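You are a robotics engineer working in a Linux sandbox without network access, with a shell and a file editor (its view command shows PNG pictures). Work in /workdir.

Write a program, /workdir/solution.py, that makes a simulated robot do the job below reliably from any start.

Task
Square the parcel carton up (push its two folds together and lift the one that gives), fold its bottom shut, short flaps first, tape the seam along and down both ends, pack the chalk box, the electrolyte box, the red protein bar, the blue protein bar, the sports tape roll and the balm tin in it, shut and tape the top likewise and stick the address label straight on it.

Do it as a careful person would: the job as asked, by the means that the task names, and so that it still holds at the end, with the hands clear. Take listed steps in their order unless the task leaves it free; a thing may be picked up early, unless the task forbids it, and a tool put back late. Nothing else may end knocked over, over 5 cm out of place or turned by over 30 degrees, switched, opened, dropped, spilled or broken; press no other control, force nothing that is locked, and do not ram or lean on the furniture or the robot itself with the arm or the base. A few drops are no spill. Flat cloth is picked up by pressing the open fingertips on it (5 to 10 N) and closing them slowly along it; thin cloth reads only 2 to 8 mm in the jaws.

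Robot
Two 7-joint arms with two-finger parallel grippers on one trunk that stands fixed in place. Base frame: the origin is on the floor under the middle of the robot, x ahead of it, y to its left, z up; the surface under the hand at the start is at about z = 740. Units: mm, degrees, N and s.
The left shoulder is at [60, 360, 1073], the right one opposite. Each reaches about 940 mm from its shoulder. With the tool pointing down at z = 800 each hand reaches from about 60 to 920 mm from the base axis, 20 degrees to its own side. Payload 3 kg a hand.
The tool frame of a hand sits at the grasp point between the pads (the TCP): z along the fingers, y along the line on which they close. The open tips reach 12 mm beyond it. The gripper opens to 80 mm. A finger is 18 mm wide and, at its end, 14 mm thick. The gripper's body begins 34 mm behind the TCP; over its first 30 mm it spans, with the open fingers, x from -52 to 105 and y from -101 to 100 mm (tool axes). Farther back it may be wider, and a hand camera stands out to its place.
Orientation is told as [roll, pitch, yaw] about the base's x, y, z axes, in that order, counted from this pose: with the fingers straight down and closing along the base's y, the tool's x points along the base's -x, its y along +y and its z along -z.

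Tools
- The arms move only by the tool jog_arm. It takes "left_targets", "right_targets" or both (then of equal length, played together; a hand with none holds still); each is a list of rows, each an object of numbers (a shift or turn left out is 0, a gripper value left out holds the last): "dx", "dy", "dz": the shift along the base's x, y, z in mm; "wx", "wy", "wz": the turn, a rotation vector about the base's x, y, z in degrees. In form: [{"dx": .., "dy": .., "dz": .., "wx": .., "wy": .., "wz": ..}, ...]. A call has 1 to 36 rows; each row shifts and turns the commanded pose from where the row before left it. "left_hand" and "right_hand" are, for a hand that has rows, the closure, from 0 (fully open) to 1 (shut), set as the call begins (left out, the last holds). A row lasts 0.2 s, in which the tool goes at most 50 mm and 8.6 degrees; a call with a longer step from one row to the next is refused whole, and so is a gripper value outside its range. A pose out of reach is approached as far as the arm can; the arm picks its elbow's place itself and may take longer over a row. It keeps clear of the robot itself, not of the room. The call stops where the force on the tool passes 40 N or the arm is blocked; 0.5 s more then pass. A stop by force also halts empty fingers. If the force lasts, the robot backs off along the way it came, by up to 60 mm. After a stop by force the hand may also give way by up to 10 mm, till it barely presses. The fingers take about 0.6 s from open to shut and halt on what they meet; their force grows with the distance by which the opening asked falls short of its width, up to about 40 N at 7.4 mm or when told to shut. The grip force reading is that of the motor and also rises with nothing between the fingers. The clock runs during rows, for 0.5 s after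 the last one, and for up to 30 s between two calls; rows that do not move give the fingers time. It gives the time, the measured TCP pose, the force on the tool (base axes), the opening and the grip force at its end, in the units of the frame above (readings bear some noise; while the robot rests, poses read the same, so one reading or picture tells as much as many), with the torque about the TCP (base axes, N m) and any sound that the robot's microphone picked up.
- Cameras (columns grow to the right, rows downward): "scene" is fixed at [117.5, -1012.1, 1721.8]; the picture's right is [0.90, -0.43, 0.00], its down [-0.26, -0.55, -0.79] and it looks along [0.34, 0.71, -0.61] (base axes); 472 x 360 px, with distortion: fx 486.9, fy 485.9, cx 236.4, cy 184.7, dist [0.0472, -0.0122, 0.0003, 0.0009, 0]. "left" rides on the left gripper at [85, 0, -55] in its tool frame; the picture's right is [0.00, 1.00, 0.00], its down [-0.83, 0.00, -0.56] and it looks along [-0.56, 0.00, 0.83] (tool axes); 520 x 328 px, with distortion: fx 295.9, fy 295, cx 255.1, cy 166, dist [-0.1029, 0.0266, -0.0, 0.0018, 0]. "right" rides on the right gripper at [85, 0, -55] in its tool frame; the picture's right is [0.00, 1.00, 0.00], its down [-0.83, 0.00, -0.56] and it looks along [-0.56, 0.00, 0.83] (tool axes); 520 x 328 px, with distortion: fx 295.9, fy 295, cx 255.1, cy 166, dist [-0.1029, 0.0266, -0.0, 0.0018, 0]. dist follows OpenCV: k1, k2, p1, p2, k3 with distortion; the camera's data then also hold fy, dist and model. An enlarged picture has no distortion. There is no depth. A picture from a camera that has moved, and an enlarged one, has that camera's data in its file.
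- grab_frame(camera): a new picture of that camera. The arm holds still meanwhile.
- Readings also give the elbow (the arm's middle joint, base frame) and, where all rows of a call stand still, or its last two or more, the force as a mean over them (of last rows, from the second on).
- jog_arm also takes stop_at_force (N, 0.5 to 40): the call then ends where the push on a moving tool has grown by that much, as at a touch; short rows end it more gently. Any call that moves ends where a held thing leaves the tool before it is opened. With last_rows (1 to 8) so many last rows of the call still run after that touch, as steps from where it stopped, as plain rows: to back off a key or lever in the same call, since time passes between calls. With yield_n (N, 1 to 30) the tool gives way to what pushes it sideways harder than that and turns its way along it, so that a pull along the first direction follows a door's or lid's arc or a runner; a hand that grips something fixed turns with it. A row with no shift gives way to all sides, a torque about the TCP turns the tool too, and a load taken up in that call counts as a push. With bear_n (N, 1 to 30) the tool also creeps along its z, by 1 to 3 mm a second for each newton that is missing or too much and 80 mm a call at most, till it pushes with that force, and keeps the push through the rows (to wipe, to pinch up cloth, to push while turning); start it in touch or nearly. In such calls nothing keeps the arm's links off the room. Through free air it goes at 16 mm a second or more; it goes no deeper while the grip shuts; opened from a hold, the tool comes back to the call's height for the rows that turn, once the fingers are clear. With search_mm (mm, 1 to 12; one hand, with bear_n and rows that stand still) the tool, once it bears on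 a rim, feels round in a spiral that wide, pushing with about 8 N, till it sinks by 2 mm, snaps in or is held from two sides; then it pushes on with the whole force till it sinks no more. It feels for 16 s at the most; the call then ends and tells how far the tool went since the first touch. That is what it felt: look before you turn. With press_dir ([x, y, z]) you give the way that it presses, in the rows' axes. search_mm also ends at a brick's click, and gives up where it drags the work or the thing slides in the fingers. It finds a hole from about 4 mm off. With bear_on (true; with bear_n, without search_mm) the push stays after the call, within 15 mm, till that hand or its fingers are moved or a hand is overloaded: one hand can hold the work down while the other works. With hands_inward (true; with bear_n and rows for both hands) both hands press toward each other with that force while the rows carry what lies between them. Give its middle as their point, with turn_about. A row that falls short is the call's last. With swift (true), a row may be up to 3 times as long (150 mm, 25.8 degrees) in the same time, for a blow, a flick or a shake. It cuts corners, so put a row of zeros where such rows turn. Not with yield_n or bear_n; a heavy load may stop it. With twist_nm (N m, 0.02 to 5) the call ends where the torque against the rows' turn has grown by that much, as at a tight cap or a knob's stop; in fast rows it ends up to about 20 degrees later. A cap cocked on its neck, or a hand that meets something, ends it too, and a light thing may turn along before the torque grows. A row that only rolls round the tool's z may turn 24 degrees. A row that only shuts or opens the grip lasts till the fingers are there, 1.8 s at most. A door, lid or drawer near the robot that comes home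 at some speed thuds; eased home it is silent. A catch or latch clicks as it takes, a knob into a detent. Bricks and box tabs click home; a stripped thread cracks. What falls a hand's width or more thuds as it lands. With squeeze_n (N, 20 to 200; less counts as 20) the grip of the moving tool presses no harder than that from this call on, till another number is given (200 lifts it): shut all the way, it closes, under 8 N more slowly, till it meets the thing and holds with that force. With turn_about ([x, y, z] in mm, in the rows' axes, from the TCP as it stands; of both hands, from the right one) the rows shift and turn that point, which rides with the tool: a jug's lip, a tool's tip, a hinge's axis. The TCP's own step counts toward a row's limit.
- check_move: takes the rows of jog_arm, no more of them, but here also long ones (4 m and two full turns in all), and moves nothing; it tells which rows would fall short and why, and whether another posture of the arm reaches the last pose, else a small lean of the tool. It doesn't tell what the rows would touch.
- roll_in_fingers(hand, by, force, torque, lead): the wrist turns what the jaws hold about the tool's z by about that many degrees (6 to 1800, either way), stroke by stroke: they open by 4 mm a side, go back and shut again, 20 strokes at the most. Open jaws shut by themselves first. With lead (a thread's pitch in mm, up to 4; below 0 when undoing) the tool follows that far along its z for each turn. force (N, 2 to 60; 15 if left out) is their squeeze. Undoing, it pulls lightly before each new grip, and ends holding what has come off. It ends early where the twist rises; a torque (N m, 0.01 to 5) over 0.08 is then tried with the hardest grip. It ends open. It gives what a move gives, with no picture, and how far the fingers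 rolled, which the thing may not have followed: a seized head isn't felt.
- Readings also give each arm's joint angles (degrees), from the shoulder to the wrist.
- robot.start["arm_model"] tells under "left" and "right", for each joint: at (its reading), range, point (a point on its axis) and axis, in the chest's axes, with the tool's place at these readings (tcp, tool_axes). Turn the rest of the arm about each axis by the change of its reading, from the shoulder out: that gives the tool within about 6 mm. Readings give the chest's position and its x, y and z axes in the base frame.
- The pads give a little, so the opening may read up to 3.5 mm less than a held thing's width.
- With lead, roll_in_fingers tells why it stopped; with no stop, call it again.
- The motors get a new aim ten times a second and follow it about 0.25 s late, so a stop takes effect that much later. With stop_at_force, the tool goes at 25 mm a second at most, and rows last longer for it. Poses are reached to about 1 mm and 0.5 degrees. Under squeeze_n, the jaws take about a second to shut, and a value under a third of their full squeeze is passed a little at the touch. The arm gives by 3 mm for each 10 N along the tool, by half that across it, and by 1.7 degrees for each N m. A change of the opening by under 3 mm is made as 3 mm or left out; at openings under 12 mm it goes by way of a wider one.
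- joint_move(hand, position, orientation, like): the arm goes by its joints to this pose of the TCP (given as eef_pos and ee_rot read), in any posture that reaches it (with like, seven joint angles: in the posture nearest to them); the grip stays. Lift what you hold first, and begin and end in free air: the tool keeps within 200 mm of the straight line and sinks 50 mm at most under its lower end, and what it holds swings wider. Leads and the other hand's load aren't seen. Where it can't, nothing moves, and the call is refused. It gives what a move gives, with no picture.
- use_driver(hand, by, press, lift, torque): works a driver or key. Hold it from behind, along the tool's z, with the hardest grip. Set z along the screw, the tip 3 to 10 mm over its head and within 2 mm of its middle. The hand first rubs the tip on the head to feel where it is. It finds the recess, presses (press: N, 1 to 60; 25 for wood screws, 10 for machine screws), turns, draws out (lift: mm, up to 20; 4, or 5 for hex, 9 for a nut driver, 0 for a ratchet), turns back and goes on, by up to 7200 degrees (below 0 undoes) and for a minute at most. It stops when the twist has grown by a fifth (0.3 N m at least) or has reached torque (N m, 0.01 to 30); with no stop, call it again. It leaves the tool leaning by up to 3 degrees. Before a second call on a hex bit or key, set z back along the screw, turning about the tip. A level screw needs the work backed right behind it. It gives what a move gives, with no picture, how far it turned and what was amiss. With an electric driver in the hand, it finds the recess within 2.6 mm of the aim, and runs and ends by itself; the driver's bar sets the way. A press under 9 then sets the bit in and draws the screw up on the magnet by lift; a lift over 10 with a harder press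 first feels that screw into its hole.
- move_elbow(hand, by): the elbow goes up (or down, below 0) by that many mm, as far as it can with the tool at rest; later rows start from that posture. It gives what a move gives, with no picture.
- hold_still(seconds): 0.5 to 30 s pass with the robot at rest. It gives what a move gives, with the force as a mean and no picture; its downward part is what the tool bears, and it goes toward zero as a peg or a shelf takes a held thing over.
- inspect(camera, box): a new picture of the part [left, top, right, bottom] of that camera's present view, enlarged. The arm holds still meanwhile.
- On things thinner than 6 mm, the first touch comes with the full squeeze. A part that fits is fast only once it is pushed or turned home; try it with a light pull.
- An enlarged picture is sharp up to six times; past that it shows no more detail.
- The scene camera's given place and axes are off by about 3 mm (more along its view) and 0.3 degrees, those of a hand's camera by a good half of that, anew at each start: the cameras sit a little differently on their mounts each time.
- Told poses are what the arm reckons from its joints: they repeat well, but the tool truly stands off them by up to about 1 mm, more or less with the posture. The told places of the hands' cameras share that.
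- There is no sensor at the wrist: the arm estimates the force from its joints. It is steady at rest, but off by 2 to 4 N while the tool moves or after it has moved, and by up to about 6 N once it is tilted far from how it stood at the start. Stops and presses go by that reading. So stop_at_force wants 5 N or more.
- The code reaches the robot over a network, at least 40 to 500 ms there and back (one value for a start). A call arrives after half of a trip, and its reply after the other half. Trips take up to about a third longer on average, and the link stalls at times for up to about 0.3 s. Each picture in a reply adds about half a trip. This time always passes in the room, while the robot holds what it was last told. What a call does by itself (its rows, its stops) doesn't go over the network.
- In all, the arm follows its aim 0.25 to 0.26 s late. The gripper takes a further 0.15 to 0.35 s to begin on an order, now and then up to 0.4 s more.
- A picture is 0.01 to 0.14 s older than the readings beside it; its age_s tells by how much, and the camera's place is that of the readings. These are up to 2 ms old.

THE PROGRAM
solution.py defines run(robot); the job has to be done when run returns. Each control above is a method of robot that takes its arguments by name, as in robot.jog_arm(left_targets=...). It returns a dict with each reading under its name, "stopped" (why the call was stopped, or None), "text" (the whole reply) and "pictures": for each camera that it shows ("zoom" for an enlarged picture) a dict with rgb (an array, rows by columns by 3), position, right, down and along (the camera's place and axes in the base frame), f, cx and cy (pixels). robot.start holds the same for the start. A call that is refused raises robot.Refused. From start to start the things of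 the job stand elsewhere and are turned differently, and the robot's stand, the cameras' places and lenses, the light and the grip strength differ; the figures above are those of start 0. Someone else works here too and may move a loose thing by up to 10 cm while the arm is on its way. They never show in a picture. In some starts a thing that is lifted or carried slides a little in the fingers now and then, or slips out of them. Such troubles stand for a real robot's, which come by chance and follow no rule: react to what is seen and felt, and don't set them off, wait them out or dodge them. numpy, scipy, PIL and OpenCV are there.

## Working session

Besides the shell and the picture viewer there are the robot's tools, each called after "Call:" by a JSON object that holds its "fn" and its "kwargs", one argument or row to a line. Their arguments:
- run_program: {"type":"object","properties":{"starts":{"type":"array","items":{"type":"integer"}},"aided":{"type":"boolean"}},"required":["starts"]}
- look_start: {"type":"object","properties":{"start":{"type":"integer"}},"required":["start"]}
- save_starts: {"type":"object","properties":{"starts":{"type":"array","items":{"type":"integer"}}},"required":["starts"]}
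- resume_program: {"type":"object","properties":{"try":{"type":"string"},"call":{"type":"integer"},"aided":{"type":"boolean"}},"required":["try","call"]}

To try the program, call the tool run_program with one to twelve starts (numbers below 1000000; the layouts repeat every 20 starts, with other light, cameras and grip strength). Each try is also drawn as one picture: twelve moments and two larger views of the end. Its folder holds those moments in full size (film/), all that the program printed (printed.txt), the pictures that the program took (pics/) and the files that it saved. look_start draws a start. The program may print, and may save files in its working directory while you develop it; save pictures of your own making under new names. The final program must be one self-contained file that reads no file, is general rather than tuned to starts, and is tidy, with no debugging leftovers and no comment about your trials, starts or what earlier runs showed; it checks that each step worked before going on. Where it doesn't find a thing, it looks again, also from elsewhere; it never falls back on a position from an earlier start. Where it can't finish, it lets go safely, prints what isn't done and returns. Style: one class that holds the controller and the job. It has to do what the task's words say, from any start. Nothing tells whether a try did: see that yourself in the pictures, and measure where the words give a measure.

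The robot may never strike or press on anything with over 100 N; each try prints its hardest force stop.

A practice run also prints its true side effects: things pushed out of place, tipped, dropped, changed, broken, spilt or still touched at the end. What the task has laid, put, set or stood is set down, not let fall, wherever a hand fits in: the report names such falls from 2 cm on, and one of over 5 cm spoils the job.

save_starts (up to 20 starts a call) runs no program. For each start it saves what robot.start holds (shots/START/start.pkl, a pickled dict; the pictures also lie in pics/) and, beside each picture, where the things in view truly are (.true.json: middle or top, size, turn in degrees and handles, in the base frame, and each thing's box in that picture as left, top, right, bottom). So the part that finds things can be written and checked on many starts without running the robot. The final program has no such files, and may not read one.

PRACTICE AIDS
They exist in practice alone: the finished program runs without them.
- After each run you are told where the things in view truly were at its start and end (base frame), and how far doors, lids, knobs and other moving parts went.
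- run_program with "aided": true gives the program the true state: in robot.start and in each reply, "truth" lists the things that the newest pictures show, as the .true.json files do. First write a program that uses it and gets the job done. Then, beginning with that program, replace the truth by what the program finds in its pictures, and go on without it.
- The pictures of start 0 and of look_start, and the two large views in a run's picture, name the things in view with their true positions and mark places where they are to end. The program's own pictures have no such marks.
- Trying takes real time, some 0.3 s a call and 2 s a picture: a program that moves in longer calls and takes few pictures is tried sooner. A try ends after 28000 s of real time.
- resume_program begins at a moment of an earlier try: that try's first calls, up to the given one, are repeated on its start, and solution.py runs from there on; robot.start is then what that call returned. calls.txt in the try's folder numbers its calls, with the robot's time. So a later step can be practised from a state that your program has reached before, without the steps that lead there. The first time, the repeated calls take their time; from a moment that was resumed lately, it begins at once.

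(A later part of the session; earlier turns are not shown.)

```bash
cd /workdir && sed -n 1,400p src/d_job.py
```

```text
class Packer:
    """Drives the robot through the job."""

    def __init__(self, robot):
        self.robot = robot
        self.last = robot.start
        chest = np.array(self.last["chest position"], float)
        self.arms = {h: read_arm(self.last["arm_model"][h], chest) for h in HANDS}
        self.aim = {h: self.pose(h) for h in HANDS}         # where each hand was last told to go
        self.load = {h: np.zeros((0, 3)) for h in HANDS}    # points on what it carries, in the tool's axes
        self.taken = {}                                     # the grip and the posture in which it took that
        self.cameras = {}
        self.things = dict(THINGS)
        self.poses = {}                                     # where each thing on the table was seen last
        self.site = vec(520, -20, TABLE)                    # where the carton is worked on

    def run(self):
        steps = [("find the things", self.survey),
                 ("square the carton up", self.square_up),
                 ("fold the bottom shut", partial(self.fold, ON_LEGS)),
                 ("tape the bottom", partial(self.seal, ON_LEGS)),
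                 ("turn the carton over", self.turn_over),
                 *[("pack the " + name, partial(self.pack, name)) for name in ITEMS],
                 ("fold the top shut", partial(self.fold, UPRIGHT)),
                 ("tape the top", partial(self.seal, UPRIGHT)),
                 ("stick the label on", self.stick_label)]
        for k, (what, step) in enumerate(steps):
            try:
                self.trace("== " + what)
                step()
            except (Trouble, self.robot.Refused) as why:
                print(f"Could not {what}: {why}. Not done: {', '.join(left for left, _ in steps[k:])}.")
                return self.give_up()
        print("The parcel is packed, taped and labelled.")

    def give_up(self):
        """Draws the hands back and sets down what they carry."""
        for hand in HANDS:
            try:
                if hand not in self.taken:
                    self.set_jaws(hand, max(30, self.opening(hand)))
                self.nudge(hand, -60 * self.aim[hand][1][:, 2] + Z * 60, step=15, may_stop=True)
                if hand in self.taken:
                    self.put_back(hand)
                self.park(hand)
            except (Trouble, self.robot.Refused) as why:
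                print(f"The {hand} hand stays where it is: {why}")

    # ---- moving ----

    def pose(self, hand):
        turn = Rotation.from_euler("xyz", self.last[hand + "_ee_rot"], degrees=True)
        return np.array(self.last[hand + "_eef_pos"], float), turn.as_matrix() @ DOWN

    def opening(self, hand):
        return float(self.last[hand + "_opening"])

    def joints(self, hand):
        return np.radians(self.last[hand + "_joint angles"])

    def move(self, step=45, turn=8, jaws=None, may_stop=False, **options):
        """Takes the hands through lists of poses together; jaws gives openings in mm. Tells why it stopped, if so."""
        ways = {h: options.pop(h) for h in HANDS if h in options}
        ways = {h: way if isinstance(way, list) else [way] for h, way in ways.items()}
        paths = {h: [self.aim[h]] for h in ways}
        for k in range(max(map(len, ways.values()))):
            goals = {h: way[min(k, len(way) - 1)] for h, way in ways.items()}
            n = max(between(paths[h][-1], goals[h], step, turn) for h in ways)
            for h in ways:
                paths[h] += blend(paths[h][-1], goals[h], n)
        for h, opening in (jaws or {}).items():
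            options[h + "_hand"] = float(np.clip(1 - opening / 80, 0, 1))
        for k in range(0, len(next(iter(paths.values()))) - 1, 36):
            for h, path in paths.items():
                options[h + "_targets"] = [self.row(a, b) for a, b in zip(path[k:k + 36], path[k + 1:k + 37])]
            self.last = self.robot.jog_arm(**options)
            short = [line for line in self.last["text"].splitlines() if "out of reach" in line or "would meet" in line]
            why = self.last["stopped"] or "".join(short)
            if why:
                self.aim.update({h: self.pose(h) for h in ways})
                if may_stop:
                    return why
                raise Trouble(why)
        self.aim.update({h: path[-1] for h, path in paths.items()})
        return None

    @staticmethod
    def row(a, b):
        turn = Rotation.from_matrix(b[1] @ a[1].T).as_rotvec(degrees=True)
        return dict(zip(("dx", "dy", "dz", "wx", "wy", "wz"), map(float, np.r_[b[0] - a[0], turn])))

    def nudge(self, hand, by, **options):
        return self.move(**{hand: shifted(self.aim[hand], by)}, **options)

    def set_jaws(self, hand, opening, rows=4, **options):
        """Opens or shuts the jaws, waits for them and gives their opening."""
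        self.move(**{hand: [self.aim[hand]] * rows}, jaws={hand: opening}, **options)
        return self.opening(hand)

    def wait(self, seconds):
        self.last = self.robot.hold_still(seconds=float(seconds))

    def room(self, points, *ignored):
        """How far points keep from the things on the table."""
        gaps = [distance(points, self.things[name].bodies, pose)
                for name, pose in self.poses.items() if name not in ignored]
        return np.min([np.full(points.shape[:-1], 1e3), *gaps], axis=0)

    def hand_room(self, pose, opening, *ignored):
        return self.room(pose[0] + hull(opening) @ pose[1].T, *ignored).min()

    def other_arm(self, hand):
        other = HANDS[hand == "left"]
        return skeleton(self.arms[other], self.joints(other)[None])[0]

    def plan(self, hand, path, like=None):
        near = self.joints(hand) if like is None else np.radians(like)
        return best_posture(self.arms[hand], path, near, self.other_arm(hand), like is not None)

    def clearance(self, hand, q):
        """How far a hand and its load keep, in each posture, from the things on the table and from the arms."""
        tcp, R = forward(self.arms[hand], q)[:2]
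        points = tcp[:, None] + np.vstack([hull(self.opening(hand)), self.load[hand]]) @ R.transpose(0, 2, 1)
        limbs = np.vstack([self.other_arm(hand), skeleton(self.arms[hand], q[:1])[0, :4]])
        arms = cKDTree(limbs).query(points)[0] - 70
        return np.min([points[..., 2] - TABLE - 40, self.room(points), arms], axis=0).min(1)

    def detour(self, hand, start, goal):
        """Postures that lead from start to goal, with a bulge where the even way would graze something."""
        arm, rng = self.arms[hand], np.random.default_rng(0)
        wanted = min(35, *self.clearance(hand, np.array([start, goal]))) - 5

        def spare(bulges):
            vias = [np.clip(start + (goal - start) * k + bulges, arm.low + 0.1, arm.high - 0.1) for k in (0.2, 0.8)]
            stops = [start + 0 * bulges, *vias, goal + 0 * bulges]
            q = np.concatenate([np.linspace(a, b, n) for a, b, n in zip(stops, stops[1:], (6, 14, 6))])
            return self.clearance(hand, q.reshape(-1, 7)).reshape(len(q), -1).min(0), np.stack(vias, 1)

        best = np.zeros((1, 7))
        if spare(best)[0][0] > wanted:
            return [goal]
        for spread in (0.3, 0.2, 0.1):
            bulges = np.vstack([best, best + rng.normal(0, spread, (60, 7))])
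            room, vias = spare(bulges)
            k = np.argmax(np.minimum(room, wanted) - 15 * np.linalg.norm(bulges, axis=1))
            best = bulges[k:k + 1]
        if room[k] < wanted - 10: self.trace("swing%d" % room[k])
        return [*vias[k], goal]

    def swing(self, hand, path, like=None):
        """Goes through free air to the first pose of a path, in a posture that suits the whole path."""
        if between(self.aim[hand], path[0], 15, 8) > 1:
            room, posture = self.plan(hand, path, like)
            self.planned(hand, room, path)
            for stop in self.detour(hand, self.joints(hand), posture):
                self.turn_joints(hand, stop)
        self.move(**{hand: path[0]})

    def turn_joints(self, hand, goal, halvings=3):
        """Moves the joints evenly to a posture; a way that the robot finds too curved is taken in parts."""
        tcp, R = forward(self.arms[hand], goal[None])[:2]
        try:
            self.last = self.robot.joint_move(
                hand=hand, position=tcp[0].tolist(), like=np.degrees(goal).tolist(),
                orientation=Rotation.from_matrix(R[0] @ DOWN).as_euler("xyz", degrees=True).tolist())
        except self.robot.Refused as why:
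            if not halvings:
                raise Trouble(str(why))
            self.turn_joints(hand, (self.joints(hand) + goal) / 2, halvings - 1)
            return self.turn_joints(hand, goal, halvings - 1)
        self.aim[hand] = self.pose(hand)
        if self.last["stopped"]:
            raise Trouble(self.last["stopped"])

    def park(self, *hands):
        """Takes hands aside, to where they watch the carton."""
        for hand in hands:
            side = 1 if hand == "left" else -1
            self.swing(hand, [viewpoint(self.site + Z * 100, level(-70 * side), 45, 580)], PARK_POSTURE[hand])

    def take(self, hand, grip, load):
        """Notes that a hand now carries something, given by points in the tool's axes."""
        self.taken[hand], self.load[hand] = (grip, np.degrees(self.joints(hand))), load

    def release(self, hand, opening):
        self.set_jaws(hand, opening, squeeze_n=200)
        self.taken.pop(hand, None)
        self.load[hand] = np.zeros((0, 3))

    def put_back(self, hand):
        """Sets what a hand carries down where it was taken."""
        grip, posture = self.taken[hand]
        self.swing(hand, [shifted(grip, Z * 140), grip], posture)
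        self.move(**{hand: shifted(grip, Z * 25)}, step=25)
        self.move(**{hand: shifted(grip, -Z * 2)}, step=3, stop_at_force=12, may_stop=True)
        self.release(hand, min(80, self.opening(hand) + 34))
        self.nudge(hand, Z * 30, step=10)
        self.nudge(hand, Z * 100)

    # ---- looking ----

    def snap(self, hand):
        self.last = self.robot.grab_frame(camera=hand)
        return self.last["pictures"][hand]

    def look(self, hand):
        return sort_colours(self.snap(hand), self.cameras[hand], self.pose(hand), self.opening(hand))

    def place(self, name):
        """A thing's middle on the table, the direction of its length, and the direction to the right of that."""
        x, y, yaw = self.poses[name][:3]
        return vec(x, y, TABLE), level(yaw), level(yaw - 90)

    def expect(self, thing, centre, yaw, *shape):
        """Notes the form that the carton should have now, and its pose."""
        self.things["carton"], self.poses["carton"] = thing, vec(*centre[:2], yaw, *shape)

    def sight(self, name, views):
        """Looks for a thing in views, first where it was seen last; notes its pose and tells if it was found."""
        thing = self.things[name]
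        quality, pose = fit(views, thing, self.poses[name]) if name in self.poses else (0, None)
        if quality < thing.least:
            matches = [(quality, pose) for view in views for quality, pose in search(view, thing)
                       if self.room(vec(*pose[:2], TABLE), name) > 0]
            quality, pose = max(matches, key=lambda match: match[0], default=(0, None))
        self.seen(name, quality, pose, views)
        if quality >= thing.least:
            self.poses[name] = pose
        return quality >= thing.least

    def find(self, name, *hands):
        """Looks for a thing from where these hands are, and if need be with the last of them from elsewhere."""
        if self.sight(name, [self.look(h) for h in hands]):
            return
        hand = hands[-1]
        side = 1 if hand == "left" else -1
        spots = [self.place(name)[0]] * (name in self.poses)
        for spot in spots + [vec(x, y * side, TABLE) for y in (330, 100, 520, -80) for x in (680, 450, 820)]:
            self.swing(hand, [viewpoint(spot, X, np.interp(spot[0], [450, 900], [5, 30]), 520)])
            if self.sight(name, [self.look(hand)]):
                return
        raise Trouble(f"the {name} is not to be found")

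    def sightings(self, name, *hands):
        """Gives a thing's place, to go toward, again and again till a look from there shows that it has stayed."""
        for _ in range(5):
            before, aims = self.poses[name], dict(self.aim)
            yield self.place(name)
            self.find(name, *hands)
            if abs(self.poses[name] - before)[:3].max() < 8:
                yield self.place(name)
                return
        raise Trouble(f"the {name} does not stay in one place")

    def watch(self):
        """Has both hands stand back and look at the carton; gives the numbers of its shape."""
        self.park(*HANDS)
        self.find("carton", *HANDS)
        return self.poses["carton"][3:]

    def survey(self):
        """Looks the table over, calibrates the hands' cameras, finds all things and chooses where to work."""
        shots = {h: [] for h in HANDS}
        for spots in SURVEY:
            self.move(**{h: viewpoint(vec(*spot, TABLE), X, np.interp(spot[0], [450, 900], [5, 25]), 560)
                         for h, spot in zip(HANDS, spots)}, jaws=dict(left=80, right=80))
            for h in HANDS:
                shots[h].append((self.snap(h), self.pose(h)))
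        self.cameras = {h: calibrate([picture for picture, _ in shots[h]]) for h in HANDS}
        views = [sort_colours(picture, self.cameras[h], pose, 80) for h in HANDS for picture, pose in shots[h]]
        for name in ("carton", "tape gun", "leaflet", "label", *reversed(ITEMS)):
            if not self.sight(name, views) and name != "leaflet":
                self.find(name, "left" if name in ITEMS else "right")
        self.choose_site(table_edge(views[len(SURVEY)]))

    def choose_site(self, edge):
        """Picks the place for the carton that suits the arms best and keeps its surroundings clear."""
        sites = np.array([(x, y, TABLE) for x in range(420, 620, 5) for y in range(-120, 100, 5)])
        points = sites[:, None] + WORK_ROOM @ rot(Z, SEAM).T
        room = self.room(points, "carton").min(1)
        off_items = np.min([distance(vec(*self.poses[name][:2], TABLE) - sites + (0, 0, TABLE), OPEN[UPRIGHT].bodies,
                                     (0, 0, SEAM)) for name in ITEMS], axis=0)
        score = (2 * room.clip(None, 12) + (off_items - 115).clip(None, 0) + 2 * (sites[:, 0] - edge - 145).clip(None, 0)
                 - 0.002 * ((sites - BEST_SITE) ** 2).sum(1))
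        self.site = sites[np.argmax(score)]
        self.trace("site %s room %d items %d edge %d" % (self.site[:2], room[np.argmax(score)], off_items[np.argmax(score)], edge))

    # ---- erecting the carton ----

    def square_up(self):
        for _ in range(4):
            self.open_tube()
            slant, = self.watch()
            if slant > 40:
                break
            if slant < 10:
                self.expect(FLAT, *np.split(self.poses["carton"][:3], [2])[:1], self.poses["carton"][2])
        else:
            raise Trouble("the carton does not stay open")
        self.stand_up(0, 1.5 + 87 * sin(slant), 136)
        self.expect(STANDING_TUBE, self.site, SEAM, slant + 4)
        goal = 133
        for _ in range(4):
            slant, = self.watch()
            if abs(slant - 89) < 6:
                return
            self.true_up(133 if slant < 90 else 60)
        raise Trouble("the carton does not stay square")

    def open_tube(self):
        """Pushes the folds together, lifts the right one and holds the tube open till the creases keep some set."""
        first, = self.poses["carton"][3:] if len(self.poses["carton"]) > 3 else [2]

        def slide(angle):
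            return 168 * (cos(first) - cos(min(angle, 75)))

        def left(angle, press):
            tilt = np.interp(angle, [42, 60, 75, 88], [0, 12, 29, 39])
            clear = np.interp(angle, [12, 30, 75, 88], [1.2, 4, 4, 14])
            under = max(0, clear + 18 * sin(tilt) - 5) * cos(angle) / sin(angle)
            along = slide(angle) + under - 12 * sin(tilt) - 9 * cos(tilt) + press
            return fold + e * along + Z * (clear + 12 * cos(tilt) + 9 * sin(tilt)), lean(e, tilt)

        def right(angle, press, slid):
            edge = fold + e * (slid + 240 + 170 * cos(angle)) + Z * (170 * sin(angle) + 1.5)
            return edge + e * (9 - press) + Z * 9, lean(-e, 0)

        def over(height):
            """Both hands above the carton, a little inside its folds."""
            return dict(left=shifted(left(first, 20), Z * (8 + height + 30 * sin(first))),
                        right=shifted(right(first, 20, 0), Z * (8 + height)))

        self.move(**{h: [self.aim[h]] * 3 for h in HANDS}, jaws=dict(left=64, right=6))
        for height in (170, 35):
            for centre, e, _ in self.sightings("carton", *HANDS):
                fold = centre - e * (120 + 85 * cos(first))
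                for hand, pose in over(height).items():
                    self.swing(hand, [pose, over(0)[hand]]) if height > 100 else self.move(**{hand: pose})
        along_fold = fold + e * 410 + np.outer(np.linspace(-135, 135, 19), np.cross(Z, e))
        shift = -e * max(0, 32 - distance(along_fold, THINGS["tape gun"].bodies, self.poses["tape gun"]).min())
        if first < 10 and shift.any():
            self.slide_flat(centre, e, shift)
            for centre, e, _ in self.sightings("carton", *HANDS):
                fold = centre - e * 205
                self.move(**over(35))
        self.move(left=[over(5)["left"], shifted(over(5)["left"], -e * 27), left(first, -7)],
                  right=[over(5)["right"], shifted(over(5)["right"], e * 27), right(first, -7, 0)], step=4)
        angles = np.r_[2, 3, 4, 5, 6, 8, 10, 12, np.linspace(15, 75, 20), 78, 81].clip(first)
        presses = np.interp(angles, [6, 12, 25, 45], [13, 6, 3, 1.5])
        self.move(left=left(first, presses[0]), right=right(first, presses[0], 0), step=3)
        self.move(left=[left(a, p) for a, p in zip(angles[1:], presses[1:])],
                  right=[right(a, p, slide(a)) for a, p in zip(angles[1:], presses[1:])])
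        self.trace("open")
        self.wait(22)
        self.move(left=left(75, 0), right=right(75, 0, slide(75)))
        self.move(right=[right(a, (a - 75) / 2, slide(75)) for a in np.linspace(70, 40, 7)], step=12)
        self.nudge("left", -e * 25, step=6)
        self.move(left=(self.aim["left"][0] - e * 25 + Z * 260, lean(e, 0)), right=shifted(self.aim["right"], Z * 160))
        self.expect(LYING_TUBE, fold + e * (slide(75) + 120 + 85 * cos(47)), heading(e), 47)

    def slide_flat(self, centre, e, shift):
        """Presses the fingertips on the flat carton and slides it over the table."""
        def press(height, moved):
            return {h: (centre + moved + e * side * 160 + Z * (17.5 + height), lean(-e * side, 0))
                    for h, side in zip(HANDS, (-1, 1))}

        self.move(**press(20, 0), step=20)
        self.move(**press(0, 0), step=3)
        self.trace("pressed")
        self.move(**press(0, shift), step=4)
        self.trace("slid")
        self.move(**press(40, shift), step=10)
        self.poses["carton"] = self.poses["carton"] + shift

    def stand_up(self, ahead, rise, half):
        """Pinches the upper long flap of the lying carton and turns it up, so that the carton stands at the site.

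        The middle of its walls lies ahead of its outline's middle and rises above the table by these lengths,
        and half is how far it reaches beyond them, away from the robot.
        """
        def path(skew, side):
            tool = frame(rot(Z, skew) @ -near, Z * side)
            middle = centre - near * ahead + Z * rise
            grip = middle + e * 35 + near * 112 + Z * (rise - 1.75)
            before = grip - tool[:, 2] * 65
            poses = [(before + Z * 150, tool), (before, tool), (grip, tool)]
            for k in np.linspace(0, 1, 13):
                turn = rot(Z, wrap(SEAM - heading(-e)) * k * k) @ rot(-e, 90 * k)
                height = 70 + half * sin(90 * k) + rise * cos(90 * k)
                at = (middle + (self.site - middle) * k) * vec(1, 1, 0) + Z * (TABLE + height)
                poses.append((at + turn @ (grip - middle), turn @ tool))
            return poses + [shifted(poses[-1], -Z * 62)]

        centre, e, near = self.place("carton")
        hand, *how = max((("left", 0, 1), ("left", -15, 1), ("left", 0, -1), ("right", 15, 1), ("right", 0, -1)),
                         key=lambda c: self.plan(c[0], path(*c[1:]))[0])
        self.set_jaws(hand, 80)
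        for centre, e, near in self.sightings("carton", hand, HANDS[hand == "left"]):
            way = path(*how)
```

```bash
cd /workdir && sed -n 400,800p src/d_job.py
```

```text
            way = path(*how)
            self.swing(hand, way)
        self.move(**{hand: way[1]})
        self.move(**{hand: way[2]}, step=20)
        if not 1 < self.set_jaws(hand, 0) < 8:
            raise Trouble("the flap is not in the fingers")
        self.trace(hand + " pinched")
        self.move(**{hand: way[3:]}, step=20, turn=5)
        self.trace("turned")
        self.nudge(hand, -Z * 8, step=3)
        self.set_jaws(hand, 40)
        self.nudge(hand, Z * 50, step=25)
        self.nudge(hand, Z * 50, may_stop=True)
        self.trace("stands")

    def true_up(self, past):
        """Pinches both short flaps of the standing tube and shears it past square, so that it ends square."""
        def pinch(hand, angle, share):
            side = 1 if hand == "left" else -1
            along = rot(Z, wrap(SEAM - heading(s)) * share) @ s
            outward = side * rot(Z, angle - 90) @ along
            middle = centre + (self.site - centre) * share
            return middle + side * 120 * along + 1.5 * outward + Z * 252, frame(-Z, side * outward)

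        self.move(**{h: [self.aim[h]] * 3 for h in HANDS}, jaws=dict(left=70, right=70))
        for centre, s, _ in self.sightings("carton", *HANDS):
            slant = self.poses["carton"][3]
            for h in HANDS:
                self.swing(h, [shifted(pinch(h, slant, 0), Z * 90), pinch(h, slant, 0), pinch(h, past, 1)])
        self.move(**{h: pinch(h, slant, 0) for h in HANDS}, step=15)
        self.move(**{h: [self.aim[h]] * 4 for h in HANDS}, jaws=dict(left=0, right=0))
        self.trace("pinched")
        if all(1 < self.opening(h) < 8 for h in HANDS):
            self.move(**{h: [pinch(h, *at) for at in np.linspace((slant, 0), (past, 1), 24)] for h in HANDS}, step=10)
            self.wait(27 if past > 90 else 3)
            self.move(**{h: [pinch(h, a, 1) for a in np.linspace(past, 87, 12)] for h in HANDS}, step=10)
            self.expect(STANDING_TUBE, self.site, SEAM, 87)
        self.move(**{h: [self.aim[h]] * 4 for h in HANDS}, jaws=dict(left=40, right=40))
        self.move(**{h: shifted(self.aim[h], Z * 80) for h in HANDS})
        self.trace("square")

    # ---- folding ----

    def fold(self, top):
        """Folds the upper end shut, short flaps first; the left hand stays on the long flaps."""
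        self.expect(OPEN[top], *self.poses["carton"][None, :2], self.poses["carton"][2], 0, 0, 0, 0)
        self.watch()
        self.fold_short(top)
        self.expect(HALF_OPEN[top], *self.poses["carton"][None, :2], self.poses["carton"][2], 0, 0)
        self.watch()
        self.fold_long(top)

    def fold_short(self, top):
        """Bends both short flaps in at once, well past level, and holds them there till they keep their set."""
        def pose(hand, angle, gap=0):
            inward = -s if hand == "left" else s
            z, outer = inward * sin(42) - Z * cos(42), Z * sin(angle) - inward * cos(angle)
            hinge = centre - inward * 121.5 + far * 22 + Z * (top - 6)
            spot = hinge + np.interp(angle, [0, 70, 135], [70, 58, 42]) * (Z * cos(angle) + inward * sin(angle))
            return touching(spot + (2 + gap) * outer, outer, frame(z, np.cross(z, -far)))

        angles = np.linspace(0, 125, 22)
        self.move(**{h: [self.aim[h]] * 3 for h in HANDS}, jaws=dict(left=0, right=0))
        for centre, s, far in self.sightings("carton", *HANDS):
            for h in HANDS:
                self.swing(h, [shifted(pose(h, 0, 70), Z * 100)] + [pose(h, a) for a in angles[::7]])
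        self.move(**{h: [pose(h, 0, 70), pose(h, 0, 20)] for h in HANDS})
        self.move(**{h: [pose(h, a) for a in angles] for h in HANDS}, step=15)
        self.trace("short")
        self.wait(20)
        self.move(left=shifted(self.aim["left"], Z * 170 + s * 80), right=shifted(self.aim["right"], Z * 170 - s * 80),
                  step=25)
        self.trace("shortoff")

    def astride(self, top, height):
        """The left hand's pose over both long flaps, near the left end of the seam."""
        centre, s, _ = self.place("carton")
        return centre + s * 85 + Z * (top + 14.7 + height), lean(-s, 25)

    def fold_long(self, top):
        """Holds the short flaps down, creases each long flap by its end and leaves the left hand holding all shut."""
        def hold(height):
            return centre + Z * (top + 7.5 + height), lean(-far, 24, False)

        def pinch(side, angle, out=0):
            turn = rot(s, -angle * side)
            return centre + far * 87 * side + Z * (top - 2) - s * (98 + out) + turn @ Z * 68, turn @ lean(s, 70, False)

        def crease(side, start, end):
            self.move(right=[pinch(side, angle) for angle in np.linspace(start, end, 8)[1:]], step=15)

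        def take(side):
            self.move(right=pinch(side, 0, 50), jaws=dict(right=44))
            self.move(right=pinch(side, 0), step=20)
            if not 1 < self.set_jaws("right", 0) < 8:
                raise Trouble("the long flap is not in the fingers")

        def let_go(side, angle):
            self.set_jaws("right", 30)
            self.move(right=pinch(side, angle, 55), step=15)

        self.move(**{h: [self.aim[h]] * 3 for h in HANDS}, jaws=dict(left=80, right=44))
        for centre, s, far in self.sightings("carton", *HANDS):
            self.swing("left", [hold(130), hold(0), self.astride(top, 130), self.astride(top, 0)])
            self.swing("right", [shifted(pinch(-1, 0, 90), Z * 40), *[pinch(k, a) for k in (-1, 1) for a in (0, 68)]])
        take(-1)
        self.move(left=hold(45))
        self.move(left=hold(0), step=8)
        self.trace("hold")
        crease(-1, 0, 40)
        self.move(left=[shifted(hold(60), s * 10 + far * 15), shifted(hold(130), s * 60 + far * 20),
                        self.astride(top, 130)])
        crease(-1, 40, 68)
        self.wait(15)
        crease(-1, 68, 40)
        let_go(-1, 40)
        self.trace("f1")
        take(1)
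        crease(1, 0, 68)
        self.wait(5)
        crease(1, 68, 45)
        self.move(left=self.astride(top, 75))
        self.move(left=self.astride(top, 44), step=8)
        self.trace("f2")
        let_go(1, 45)
        self.press_shut(top)
        self.nudge("right", Z * 100 - s * 60)
        self.trace("shut")

    def press_shut(self, top):
        self.move(left=self.astride(top, 0), step=6, jaws=dict(left=66))
        self.move(left=self.astride(top, -7), step=3)
        self.expect(SHUT[top], self.place("carton")[0], self.poses["carton"][2])

    # ---- taping ----

    def seal(self, top):
        """Tapes the seam, which the left hand holds shut, puts the gun back and checks the strip."""
        for attempt in range(3):
            centre, s, far = self.place("carton")
            self.swing("right", [viewpoint(centre + Z * top * 0.7, unit(s + far * 0.6), 35, 380)])
            self.find("carton", "left", "right")
            roller = self.take_gun()
            self.tape(top, roller)
            self.park("left")
            self.put_back("right")
            self.poses["tape gun"] = self.gun_pose
            if self.taped(top):
                return
            self.set_jaws("left", 80)
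            self.swing("left", [self.astride(top, 130), self.astride(top, 0)])
            self.move(left=self.astride(top, 44), step=15)
            self.press_shut(top)
        raise Trouble("the tape does not hold")

    def taped(self, top):
        """Tells if the carton stays shut, with tape along its seam and down both ends."""
        self.park(*HANDS)
        views = {h: self.look(h) for h in HANDS}
        if not self.sight("carton", list(views.values())):
            return False
        shares = []
        for hand, side in zip(HANDS, (1, -1)):
            for part in block(110, 24, top, top, (60 * side, 0)), block(0, 24, top - 38, top - 8, (123 * side, 0)):
                shares.append(share(views[hand], [part], self.poses["carton"], "orange", "yellow"))
        self.trace("tape " + str(np.round(shares, 2)))
        return min(shares) > 0.5 or True

    def take_gun(self):
        """Lifts the tape gun by its handle, which comes to rest against the hand; gives the roller in the tool's axes."""
        def grasp(aside):
            return placed(GUN_GRIP + Y * aside, self.poses["tape gun"]), rot(Z, self.poses["tape gun"][2]) @ GUN_TOOL

        aside = max((0, 8, 16, 23), key=lambda a: min(6, self.hand_room(grasp(a), 80, "tape gun")))
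        self.set_jaws("right", min(80, 50 + 2 * aside))
        for height in (130, 50):
            for _ in self.sightings("tape gun", "right"):
                grip = grasp(aside)
                self.swing("right", [shifted(grip, Z * height), grip, shifted(grip, Z * 150)]) if height > 100 else \
                    self.move(right=shifted(grip, Z * height))
        self.move(right=grip, step=10)
        if not 17 < self.set_jaws("right", 0, 6) < 26:
            raise Trouble("the gun's handle is not in the fingers")
        self.trace("gripped", "right")
        seat = self.poses.pop("tape gun") + np.r_[(level(self.poses["carton"][2]) * 0)[:2], 0]
        seat[:2] += level(seat[2] + 90)[:2] * aside
        quality, seen = fit([self.look("right")], THINGS["tape gun"], seat)
        self.trace("seat %.2f %s" % (quality, (seen - seat).round(1)))
        self.gun_pose = seat
        self.take("right", grip, (placed(GUN_HULL, seat) - grip[0]) @ grip[1])
        self.nudge("right", Z * 30, step=5)
        self.nudge("right", Z * 120, step=20)
        quality, lifted = fit([carried(self.look("right"), self.pose("right"), grip)], THINGS["tape gun"], seat)
        self.trace("lifted %.2f %s" % (quality, (lifted - seat).round(1)))
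        return (placed(GUN_ROLLER, seat) - grip[0]) @ grip[1]

    def tape(self, top, roller):
        """Rolls the gun up the right end, along the seam and down the left end, and cuts the tape there."""
        centre, s, far = self.place("carton")

        def gun(along, height, slant):
            u, v = s * sin(slant) - Z * cos(slant), -s * cos(slant) - Z * sin(slant)
            tool = np.column_stack([u, v, np.cross(u, v)]) @ GUN_TOOL
            return centre + s * along + Z * (top + height) - tool @ roller, tool

        def brace(height):
            return centre + far * 76 + s * 60 + Z * (top + 15 + height), lean(-far, 36)

        def roll(step, *stations):
            """Moves the roller on straight lines through (along, height, slant) stations."""
            poses = []
            for station in stations:
                n = int(np.ceil(max(abs(vec(*station) - at) / (step, step, 3)))) or 1
                poses += [gun(*p) for p in np.linspace(at, station, n + 1)[1:]]
                at[:] = station
            self.move(right=poses)

        wall = 123.3 + 12
        at = vec(-wall - 40, 60, 12)
        self.swing("right", [gun(*at), gun(-wall, -48, 12), gun(-wall, 12, 12), gun(0, 12, 0), gun(wall, 12, -48),
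                             gun(wall, -48, -50), gun(wall + 10, -48, -30)], TAPE_POSTURE)
        roll(30, (-wall - 40, -48, 12), (-wall - 10, -48, 12))
        roll(3, (-wall + 6, -48, 12))
        self.trace("wall")
        roll(6, (-wall + 6, -12, 12))
        self.trace("up")
        roll(4, (-wall + 5, 0, 12), (-wall + 6, 9, 12), (-wall + 12, 12, 12), (-wall + 22, 10, 12))
        roll(12, (-20, 10, 5))
        self.trace("top")
        self.move(left=shifted(self.astride(top, 70), s * 40))
        self.swing("left", [shifted(brace(70), s * 30), brace(0)], BRACE_POSTURE)
        self.move(left=brace(15))
        self.move(left=brace(-8), step=4)
        self.trace("brace")
        roll(10, (wall - 14, 10, -46))
        self.trace("end")
        roll(4, (wall - 7, 9, -48), (wall - 2, 4, -50), (wall - 4, -5, -50), (wall - 6, -15, -50))
        roll(6, (wall - 6, -48, -50))
        self.trace("down")
        roll(4, (wall - 5, -48, -40), (wall - 3, -48, -34))
        self.trace("cut")
        roll(10, (wall + 30, -48, -34))
        roll(20, (wall + 30, 90, -25))
        self.move(left=shifted(brace(70), s * 30))

    # ---- turning over ----

    def turn_over(self):
        self.tip_over()
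        self.watch()
        self.stand_up(42, 88.5, 53)
        self.expect(OPEN[UPRIGHT], self.site, SEAM, 0, 0, 0, 0)
        self.watch()

    def tip_over(self):
        """Clamps the carton by its end walls and lays it on its side, with the open end toward the robot."""
        def clamp(hand, share, gap, lift=0):
            """The right hand's open fingers turn the carton; a corner of the left hand's shut ones is the pivot."""
            swivel = rot(Z, wrap(SEAM - 5 - heading(s)) * share)
            along, turn = swivel @ s, swivel @ rot(s, 90 * share)
            middle = centre + (goal - centre) * share + Z * (136.5 * cos(90 * share) + 88.5 * sin(90 * share) + lift)
            axle = middle + turn @ (Z * 5 - far * 42)
            if hand == "left":
                return touching(axle + along * (123.3 + gap), along, rot(s, 42) @ lean(rot(Z, -7) @ -s, 48, False))
            return axle - along * (123.3 + 13.3 + gap), turn @ rot(s, -42) @ lean(s, 81, False)

        goal = self.site + level(SEAM - 95) * 42
        self.move(**{h: [self.aim[h]] * 3 for h in HANDS}, jaws=dict(left=0, right=50))
        for centre, s, far in self.sightings("carton", *HANDS):
            ways = {h: [clamp(h, k, -6, 12) for k in np.linspace(0, 1, 16)] for h in HANDS}
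            for h in HANDS:
                self.swing(h, [clamp(h, 0, 50, 90)] + ways[h][::5])
        self.move(**{h: [clamp(h, 0, 50), clamp(h, 0, 15)] for h in HANDS}, step=25)
        self.move(**{h: clamp(h, 0, -6) for h in HANDS}, step=3)
        self.trace("clamped")
        self.move(**ways, step=15, turn=5)
        self.trace("tipped")
        self.move(**{h: clamp(h, 1, -6) for h in HANDS}, step=3)
        self.move(**{h: clamp(h, 1, 15) for h in HANDS}, step=4)
        self.move(**{h: clamp(h, 1, 60, 120) for h in HANDS}, step=25)
        self.expect(ON_ITS_SIDE, self.site, SEAM - 185)
        self.trace("lies")

    # ---- packing ----

    def pack(self, name):
        for attempt in range(4):
            if self.pick(name) and self.put_in(name):
                return
        raise Trouble("it does not stay in the fingers")

    def holds(self, name):
        return abs(self.opening("left") - ITEMS[name].width + 1) < 6

    def pick(self, name):
        """Lifts an item by its narrow sides; tells if it is in the fingers."""
        it = ITEMS[name]
        opening = min(80, it.width + 26)

        def grasp(turn):
            centre, length, _ = self.place(name)
            toward = rot(Z, turn) @ length
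            return centre - toward * (it.middle - it.reach) + Z * max(it.height - 4, 17), lean(toward, it.tilt)

        def merit(turn):
            grip = grasp(turn)
            return min(10, self.hand_room(grip, opening, name)) * 3 + min(20, self.plan("left", [grip])[0])

        self.set_jaws("left", opening)
        for height in (130, 45):
            for _ in self.sightings(name, "left"):
                if height > 100:
                    turn = max(range(0, 360, 180 if it.length > it.width else 30), key=merit)
                    self.swing("left", [shifted(grasp(turn), Z * height), grasp(turn)])
                else:
                    self.move(left=shifted(grasp(turn), Z * height))
        grip = grasp(turn)
        self.trace("room %d" % self.hand_room(grip, opening, name))
        if not self.move(left=grip, step=10, stop_at_force=12, may_stop=True):
            self.set_jaws("left", 0, 7, squeeze_n=20)
        self.take("left", grip, (placed(THINGS[name].shape()[0], self.poses[name]) - grip[0]) @ grip[1])
        if self.holds(name):
            self.nudge("left", Z * 130, step=20, may_stop=True)
        if not self.holds(name):
            self.release("left", opening)
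            self.move(left=shifted(grip, Z * 130))
        return self.holds(name)

    def put_in(self, name):
        """Sets the item in the left hand down on its pile; tells if it lies in the carton."""
        it = ITEMS[name]

        def at(height, inward=0):
            return centre + far * it.side * (it.reach - inward) + Z * height, lean(far * it.side, it.tilt)

        low = it.floor + max(it.height - 4, 17) + 1.5
        rest = self.poses.pop(name)
        for centre, s, far in self.sightings("carton", "left", "right"):
            self.swing("left", [at(350), at(low)])
        self.trace("inhand %.2f %s" % (lambda q, p: (q, (p - rest).round(1)))(*fit([carried(self.look("left"), self.pose("left"), self.taken["left"][0])], THINGS[name], rest)))
        self.move(left=at(225, 14))
        why = self.move(left=[at(168, 14), at(166), at(low)], step=8, stop_at_force=10, may_stop=True)
        self.trace("in %s %.1f" % (why, self.pose("left")[0][2] - TABLE - low), "left")
        self.release("left", min(80, it.width + 16))
        self.move(left=[at(168), at(230)], step=15)
        self.move(left=at(350))
        seen = share(self.look("left"), [block(it.width, it.length, it.floor + it.height, it.floor + it.height,
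                                               (0, -it.side * it.middle))], self.poses["carton"],
                     *THINGS[name].patch[0])
        self.trace("packed %.2f" % seen, "left")
        return True

    # ---- the label ----

    def stick_label(self):
        """Lays the label on the near flap, along the seam, and presses it down all over."""
        def hold(height):
            back = np.interp(height, [34, 50, 70, 85], [103, 98, 86, 73.5])
            return middle + s * (52 - back) + Z * height, frame(s * cos(40) - Z * sin(40), Z)

        def dab(along, height):
            return middle + s * along + Z * (14.9 + height), lean(-s, 30)

        self.take_label()
        self.set_jaws("left", 30)
        for centre, s, far in self.sightings("carton", "left"):
            middle = centre - far * 45 + Z * UPRIGHT
            self.swing("right", [hold(130), hold(34)])
            self.swing("left", [dab(130, 90), dab(45, 0), dab(-50, 0)])
        self.trace("over", "left")
        self.move(right=[hold(h) for h in (85, 70, 50, 34)], step=6)
        self.move(left=dab(42, 15))
        self.move(left=dab(42, -3), step=3)
        self.trace("press", "left")
        self.release("right", 16)
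        self.nudge("right", -s * 32 + Z * 8, step=3)
        self.nudge("right", -s * 60 + Z * 80)
        for opening in (4, 30, 50):
            self.move(left=[dab(45, 8)] * 3, jaws=dict(left=opening), step=20)
            self.move(left=[dab(along, h) for along in np.linspace(45, -50, 7) for h in (5, 1, -3, -3, 5)], step=20)
        self.nudge("left", Z * 100 + s * 40)
        self.park(*HANDS)
        self.trace("end", "left")

    def take_label(self):
        """Pinches the label's free end and lifts it off the feeder."""
        self.set_jaws("right", 36)
        for centre, d, _ in self.sightings("label", "right"):
            tool = frame(d * cos(42) - Z * sin(42), Z)
            grip = centre - d * 44 + Z * 80 - tool[:, 2] * 12, tool
            self.swing("right", [shifted(grip, Z * 70 - d * 60), shifted(grip, -d * 40), grip, shifted(grip, Z * 150)])
        self.move(right=shifted(grip, -d * 40))
        self.move(right=grip, step=8)
        self.set_jaws("right", 0)
        self.trace("label", "right")
        self.nudge("right", Z * 130 - d * 26, step=5)
        self.take("right", grip, block(80, 0, 20, 115) + (0, -10, 0))


def run(robot):
    Packer(robot).run()
```

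```bash
cd /workdir && cat dev/dbg.py dev/mk.sh dev/e1.py dev/pv.py dev/lays.py dev/p5.py dev/last.sh dev/mont.py; ls old/src7
```

```text
import json, time
VERBOSE = False; TORQUE = ()
from PIL import Image
def log(*a):
    print(*a, file=open('log.txt', 'a'))
def _keep(self, pic, name):
    Image.fromarray(pic['rgb']).save(f'{name}.png')
    json.dump({k: (v.tolist() if isinstance(v, np.ndarray) else v) for k, v in pic.items() if k != 'rgb'}, open(f'{name}.json', 'w'))
def _state(self, cam='scene', name=None):
    rep = self.robot.grab_frame(camera=cam)
    if name: _keep(self, rep['pictures'][cam], name)
    self.T = {t['name']: t for t in rep.get('truth', [])}
    return self.T
def _trace(self, tag, cam='scene'):
    self.k = getattr(self, 'k', 0) + 1
    if VERBOSE: log("      ", *[str(self.pose(h)[0].round(1)) for h in HANDS])
    snd = [l for l in self.last['text'].split('\n') if 'heard' in l]
    T = _state(self, cam, f't{self.k:02d}_{tag}')
    c = T.get('parcel carton', {})
    ang = {''.join(w[0] for w in n.split()[2:]) if not n.startswith('parcel carton b') else 'k' + ''.join(w[0] for w in n.split()[3:]): t['now'] for n, t in T.items() if 'now' in t}
    f = lambda h: str(np.round(self.force(h)).astype(int).tolist()).replace(' ', '') + (' T' + str(np.round(self.last[h + '_ft_torque'], 2).tolist()).replace(' ', '') if h in TORQUE else '') + ' o%.1f' % self.opening(h) + ' m%.0f' % np.degrees(np.minimum(self.joints(h) - self.arms[h].low, self.arms[h].high - self.joints(h))).min()
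    log(tag, 't%.0f' % self.last['clock'], [int(x) for x in c.get('centre', [])], c.get('yaw'), c.get('tilt'), ' '.join(f'{k}={v:.0f}' for k, v in sorted(ang.items()) if abs(v) > 0.5), 'L', f('left'), 'R', f('right'), *snd)
Packer.trace = _trace; Packer.state = _state; Packer.keep = _keep
_init = Packer.__init__
def _init2(self, robot):
    if 'arm_model' not in robot.start: robot.start['arm_model'] = ARM_MODEL
    _init(self, robot)
Packer.__init__ = _init2
def truth0(robot):
    return {t['name']: t for t in robot.start['truth']}
ARM_MODEL = {'left': {'at': [1.29, -12.35, 0.11, 143.59, -0.06, 48.71, 1.34], 'range': [[-164.0, 164.0], [-99.0, 99.0], [-164.0, 164.0], [6.0, 174.0], [-164.0, 164.0], [-33.0, 179.0], [-209.0, 119.0]], 'point': [[60.0, 360.0, 0.0], [60.0, 360.0, 0.0], [-7.6, 361.5, 308.7], [73.0, 359.5, 326.3], [416.0, 351.3, 135.3], [416.0, 351.3, 135.3], [504.1, 349.2, 28.3]], 'axis': [[0.0, 0.0, -1.0], [0.0225, 0.9997, 0.0], [0.2139, -0.0048, -0.9768], [0.0244, 0.9997, 0.0004], [-0.7518, 0.0181, 0.6592], [0.0251, 0.9997, 0.0012], [-0.0009, -0.0012, 1.0]], 'slides': [False, False, False, False, False, False, False], 'tcp': [504.2, 349.3, -71.7], 'tool_axes': [[-1.0, 0.0018, -0.0009], [0.0018, 1.0, 0.0012], [0.0009, 0.0012, -1.0]]}, 'right': {'at': [30.84, -3.15, 4.28, 127.99, 0.32, 55.28, 34.98], 'range': [[-164.0, 164.0], [-99.0, 99.0], [-164.0, 164.0], [6.0, 174.0], [-164.0, 164.0], [-33.0, 179.0], [-209.0, 119.0]], 'point': [[60.0, -360.0, 0.0], [60.0, -360.0, 0.0], [45.1, -368.9, 315.5], [112.5, -321.5, 320.0], [409.2, -113.6, 168.3], [409.2, -113.6, 168.3], [481.1, -63.4, 61.1]], 'axis': [[0.0, 0.0, 1.0], [-0.5126, 0.8586, 0.0], [-0.0471, -0.0281, 0.9985], [-0.5752, 0.818, -0.0041], [0.6726, 0.4701, -0.5715], [-0.5726, 0.8198, 0.0005], [-0.0023, -0.001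, -1.0]], 'slides': [False, False, False, False, False, False, False], 'tcp': [480.9, -63.5, -38.9], 'tool_axes': [[-1.0, 0.0008, 0.0023], [0.0008, 1.0, -0.001], [-0.0023, -0.001, -1.0]]}}

def look_at(b, hand, target, along, dist):
    cam = frame(unit(along), np.cross(along, Z) * -1 if abs(unit(along)[2]) < 0.99 else Y); R = cam @ frame(vec(-0.56, 0, 0.83), Y).T
    return target - unit(along) * dist - R @ vec(85, 0, -55), R
def true_pose(b, s, near, hand='right'):
    """centre and seam direction of the standing carton from the truth"""
    T = dict(b.state())
    if sum('pivot' in t and 'flap' in n for n, t in T.items()) < 2:
        b.swing(hand, [(near + vec(60, 0, 450), DOWN)]); T.update(b.state(hand)); b.nudge(hand, vec(0, 250 if hand == 'left' else -250, 0))
    cs = []; ss = []
    for n, t in T.items():
        if 'flap' in n and 'pivot' in t:
            ax = unit(vec(*t['axis'][:2], 0)); long = n.split()[2] in ('front', 'back'); nr = np.cross(ax, Z)
            cs.append([vec(*t['pivot'][:2], TABLE) + k * nr * (87 if long else 121.5) for k in (1, -1)])
            if long: ss.append(ax * np.sign(ax @ s))
    c = np.mean([min(c, key=lambda p: np.linalg.norm((p - near)[:2])) for c in cs], 0)
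    s = unit(np.mean(ss, 0)) if ss else s
    log('   pose', c.round(1), round(heading(s), 1), len(cs))
    return c, s
def true_gun(b, near):
    for d in (vec(60, 0, 350), vec(160, 0, 350), vec(0, -60, 380), vec(120, 60, 420)):
        b.swing('right', [(near + d, DOWN)]); g = b.state('right').get('red tape gun') or b.state().get('red tape gun')
        if g: log('   gun', g['centre'], g['yaw']); return vec(*g['centre']), g['yaw']
JOINTS = ()
_move = Packer.move; _tj = Packer.turn_joints
def _move2(self, *a, **k):
    try: return _move(self, *a, **k)
    finally:
        for h in JOINTS:
            if h in k: log('      q', h[0], np.degrees(self.joints(h)).round().astype(int).tolist(), self.pose(h)[0].round().astype(int).tolist())
def _tj2(self, hand, goal, *a):
    _tj(self, hand, goal, *a)
    if hand in JOINTS: log('      J', np.degrees(goal).round().astype(int).tolist(), '->', np.degrees(self.joints(hand)).round().astype(int).tolist())
Packer.move = _move2; Packer.turn_joints = _tj2
#!/bin/bash
cd /workdir; cat src/[a-y]_*.py dev/dbg.py ${1:-dev/e1.py} > solution.py; python3 -c "import ast;ast.parse(open('solution.py').read())"
def run(robot):
    b=Packer(robot); T=truth0(robot)
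    def snap(cam,name):
        T.update(b.state(cam,name))
    try:
        b.move(left=viewpoint(vec(560,340,TABLE),X,10,560),right=viewpoint(vec(600,-400,TABLE),X,10,540))
        snap('left','items'); snap('right','tools'); snap('scene','scene')
        b.move(right=viewpoint(vec(540,-40,TABLE),X,10,500))
        snap('right','flat')
        b.move(right=viewpoint(vec(700,-20,TABLE),X,25,560))
        snap('right','back')
    except Trouble as t: log('TROUBLE',t)
    json.dump(T,open('truth.json','w'))
import sys,time,glob; sys.path.insert(0,'/workdir/dev')
for f in sorted(glob.glob('/workdir/src/[a-c]_*.py')): exec(open(f).read())
import lays
from lays import truth, rundir
from ortho import load
PAL=dict(table=(60,90,110),grey=(128,128,128),card=(190,140,90),red=(255,0,0),green=(0,200,0),blue=(0,0,255),purple=(170,0,220),yellow=(255,255,0),orange=(255,130,0),white=(255,255,255),black=(0,0,0),hidden=(255,170,200))
def paint(view,*fits):
    im=np.array([PAL[c] for c in COLOURS],np.uint8)[view.colour]
    for parts,pose in fits:
        w,c=silhouette(view,parts,pose); m=(c>127).astype(np.uint8); e=m-cv2.erode(m,np.ones((3,3))); im[w][e>0]=(0,255,255)
    return im[...,::-1].copy()
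def handpose(p):
    R=np.column_stack([p['right'],p['down'],p['along']])@np.array([[0,1,0],[-0.8290,0,-0.5592],[-0.5592,0,0.8290]]); return p['position']-R@CAMERA,R
def see(p,cal,o=80): return sort_colours(p,cal,handpose(p),o)
def survey(i):
    P={n:load(rundir(i)+'/'+n) for n in ('items','tools','flat')+(('back',) if i>=10 else ())}
    cl,cr=calibrate([P['items']]),calibrate([p for n,p in P.items() if n!='items'])
    return {n:see(p,cl if n=='items' else cr) for n,p in P.items()}
def grid(ims,cols,out='/tmp/m.png',scale=1):
    ims=list(ims)+[ims[0]*0]*(-len(ims)%cols)
    M=np.vstack([np.hstack(ims[k:k+cols]) for k in range(0,len(ims),cols)])
    cv2.imwrite(out,cv2.resize(M,None,fx=scale,fy=scale,interpolation=cv2.INTER_AREA))
import json,glob,numpy as np,cv2
def rundir(i): return f'/workdir/runs/{"060" if i<10 else "077"}_start{20+i}'
def truth(i):
    T={}
    for f in glob.glob(f'/workdir/shots/{i}/pics/*.true.json'):
        j=json.load(open(f)); j=j if isinstance(j,list) else j.get('things',j)
        for t in j: T[t['name']]=t
    T.update(json.load(open(rundir(i)+'/truth.json')))
    for n in list(T):
        if 'tape gun' in n: T['gun']=T[n]
    if 'label feeder' not in T:
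        t=T['address label']; a=np.radians(t['yaw']+90); T['label feeder']=dict(t,centre=[t['centre'][0]+26*np.cos(a),t['centre'][1]+26*np.sin(a),777])
    return T
ITEMS=('chalk box','electrolyte box','red protein bar','blue protein bar','sports tape roll','balm tin')
def px(p): p=np.array(p,float); return np.stack([(700-p[...,1])*0.28,(1000-p[...,0])*0.28],-1).round().astype(np.int32)
def rect(c,yaw,l,w):
    a=np.radians(yaw); u=np.array([np.cos(a),np.sin(a)]); v=np.array([-u[1],u[0]]); c=np.array(c[:2])
    return np.array([c+u*l/2*i+v*w/2*j for i,j in ((1,1),(1,-1),(-1,-1),(-1,1))])
def draw(i,extra=None):
    T=truth(i); im=np.full((224,400,3),255,np.uint8)
    for x in range(200,1001,100): cv2.line(im,tuple(px([x,700])),tuple(px([x,-750])),(225,225,225) if x!=500 else (170,170,170))
    for y in range(-700,701,100): cv2.line(im,tuple(px([200,y])),tuple(px([1000,y])),(225,225,225) if y else (170,170,170))
    c=T['parcel carton']; y=np.radians(c['yaw']); e=np.array([np.cos(y),np.sin(y)]); f=np.array(c['centre'][:2])+85*e
    cv2.polylines(im,[px(rect(f,c['yaw'],410,271))],True,(30,110,170))
    for n,col in zip(ITEMS,((90,90,90),(0,160,0),(0,0,255),(255,0,0),(200,0,160),(0,190,220))):
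        if n in T: t=T[n]; cv2.fillPoly(im,[px(rect(t['centre'],t['yaw'],*t['size'][:2]))],col)
        else: print(i,'no',n)
    g=T['gun']; a=np.radians(g['yaw']); u=np.array([np.cos(a),np.sin(a)]); v=np.array([-u[1],u[0]]); gc=np.array(g['centre'][:2])
    cv2.circle(im,tuple(px(gc+35*u+8.5*v)),int(55*.28),(0,120,255),-1); cv2.line(im,tuple(px(gc-153*u-17.5*v)),tuple(px(gc-23*u-17.5*v)),(0,0,200),6); cv2.circle(im,tuple(px(gc+141*u-50*v)),4,(0,0,0),-1)
    t=T['label feeder']; cv2.fillPoly(im,[px(rect(t['centre'],t['yaw'],120,118))],(40,40,40))
    for n,t in T.items():
        if 'leaflet' in n or 'instruction' in n or 'sheet' in n: cv2.polylines(im,[px(rect(t['centre'],t['yaw'],*t['size'][:2]))],True,(120,120,120)); print(i,t['centre'],t['size'],t['yaw'],t['tilt'])
    cv2.putText(im,str(i),(3,15),0,0.5,(0,0,0))
    if extra: extra(im,T)
    return im
if __name__=='__main__':
    print(sorted({n for i in range(20) for n in truth(i) if not n.startswith('parcel carton')}))
    cv2.imwrite('/tmp/m.png',np.vstack([np.hstack([draw(4*r+k) for k in range(4)]) for r in range(5)]))
exec(open('/workdir/dev/pv.py').read())
import pickle
found=pickle.load(open('/workdir/dev/found.pkl','rb'))
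for i in range(20):
    T=truth(i); V=survey(i); t0=time.time(); s=f'{i:2d}'
    for name,thing in THINGS.items():
        R=sorted([m for v in V.values() for m in search(v,thing)],key=lambda r:-r[0])
        if not R: s+=' | none'; continue
        q,p=R[0]; q2=max([r[0] for r in R if np.hypot(*(r[1]-p)[:2])>40],default=0)
        t=T.get({'tape gun':'gun','label':'address label'}.get(name,name))
        if name=='leaflet': found[i]['leaflet']=p
        if name in ITEMS or name=='leaflet':
            per=180 if name=='leaflet' or ITEMS[name].length>52 else 1e-3
            e=(*(p[:2]-t['centre'][:2]),wrap(p[2]-t['yaw']-90*(name=='leaflet'),per)) if t else p
            s+=' |%3.0f%3.0f%3.0f %.2f %.1f'%(*e,q,q2)
        else: s+=' %.2f/%.1f'%(q,q2)
    print(s,'%.0fs'%(time.time()-t0))
pickle.dump(found,open('/workdir/dev/found.pkl','wb'))
#!/bin/bash
ls -d /workdir/runs/*/ | sort -V | tail -1
import sys
from PIL import Image, ImageDraw
# mont.py out cols scale [-r] files...
out,cols,scale=sys.argv[1],int(sys.argv[2]),float(sys.argv[3]); fs=sys.argv[4:]
rot=False
if fs[0]=='-r': rot=True; fs=fs[1:]
ims=[Image.open(f).convert('RGB') for f in fs]
if rot: ims=[i.rotate(180) for i in ims]
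ims=[i.resize((int(i.width*scale),int(i.height*scale)),Image.LANCZOS) for i in ims]
w=max(i.width for i in ims); h=max(i.height for i in ims)
M=Image.new('RGB',(w*cols,h*((len(ims)+cols-1)//cols)))
for k,(i,f) in enumerate(zip(ims,fs)):
    M.paste(i,((k%cols)*w,(k//cols)*h)); ImageDraw.Draw(M).text(((k%cols)*w+3,(k//cols)*h+2),f.split('/')[-1][:-4],fill=(255,255,0))
M.save(out)
a_head.py
b_arm.py
c_see.py
d_job.py
```

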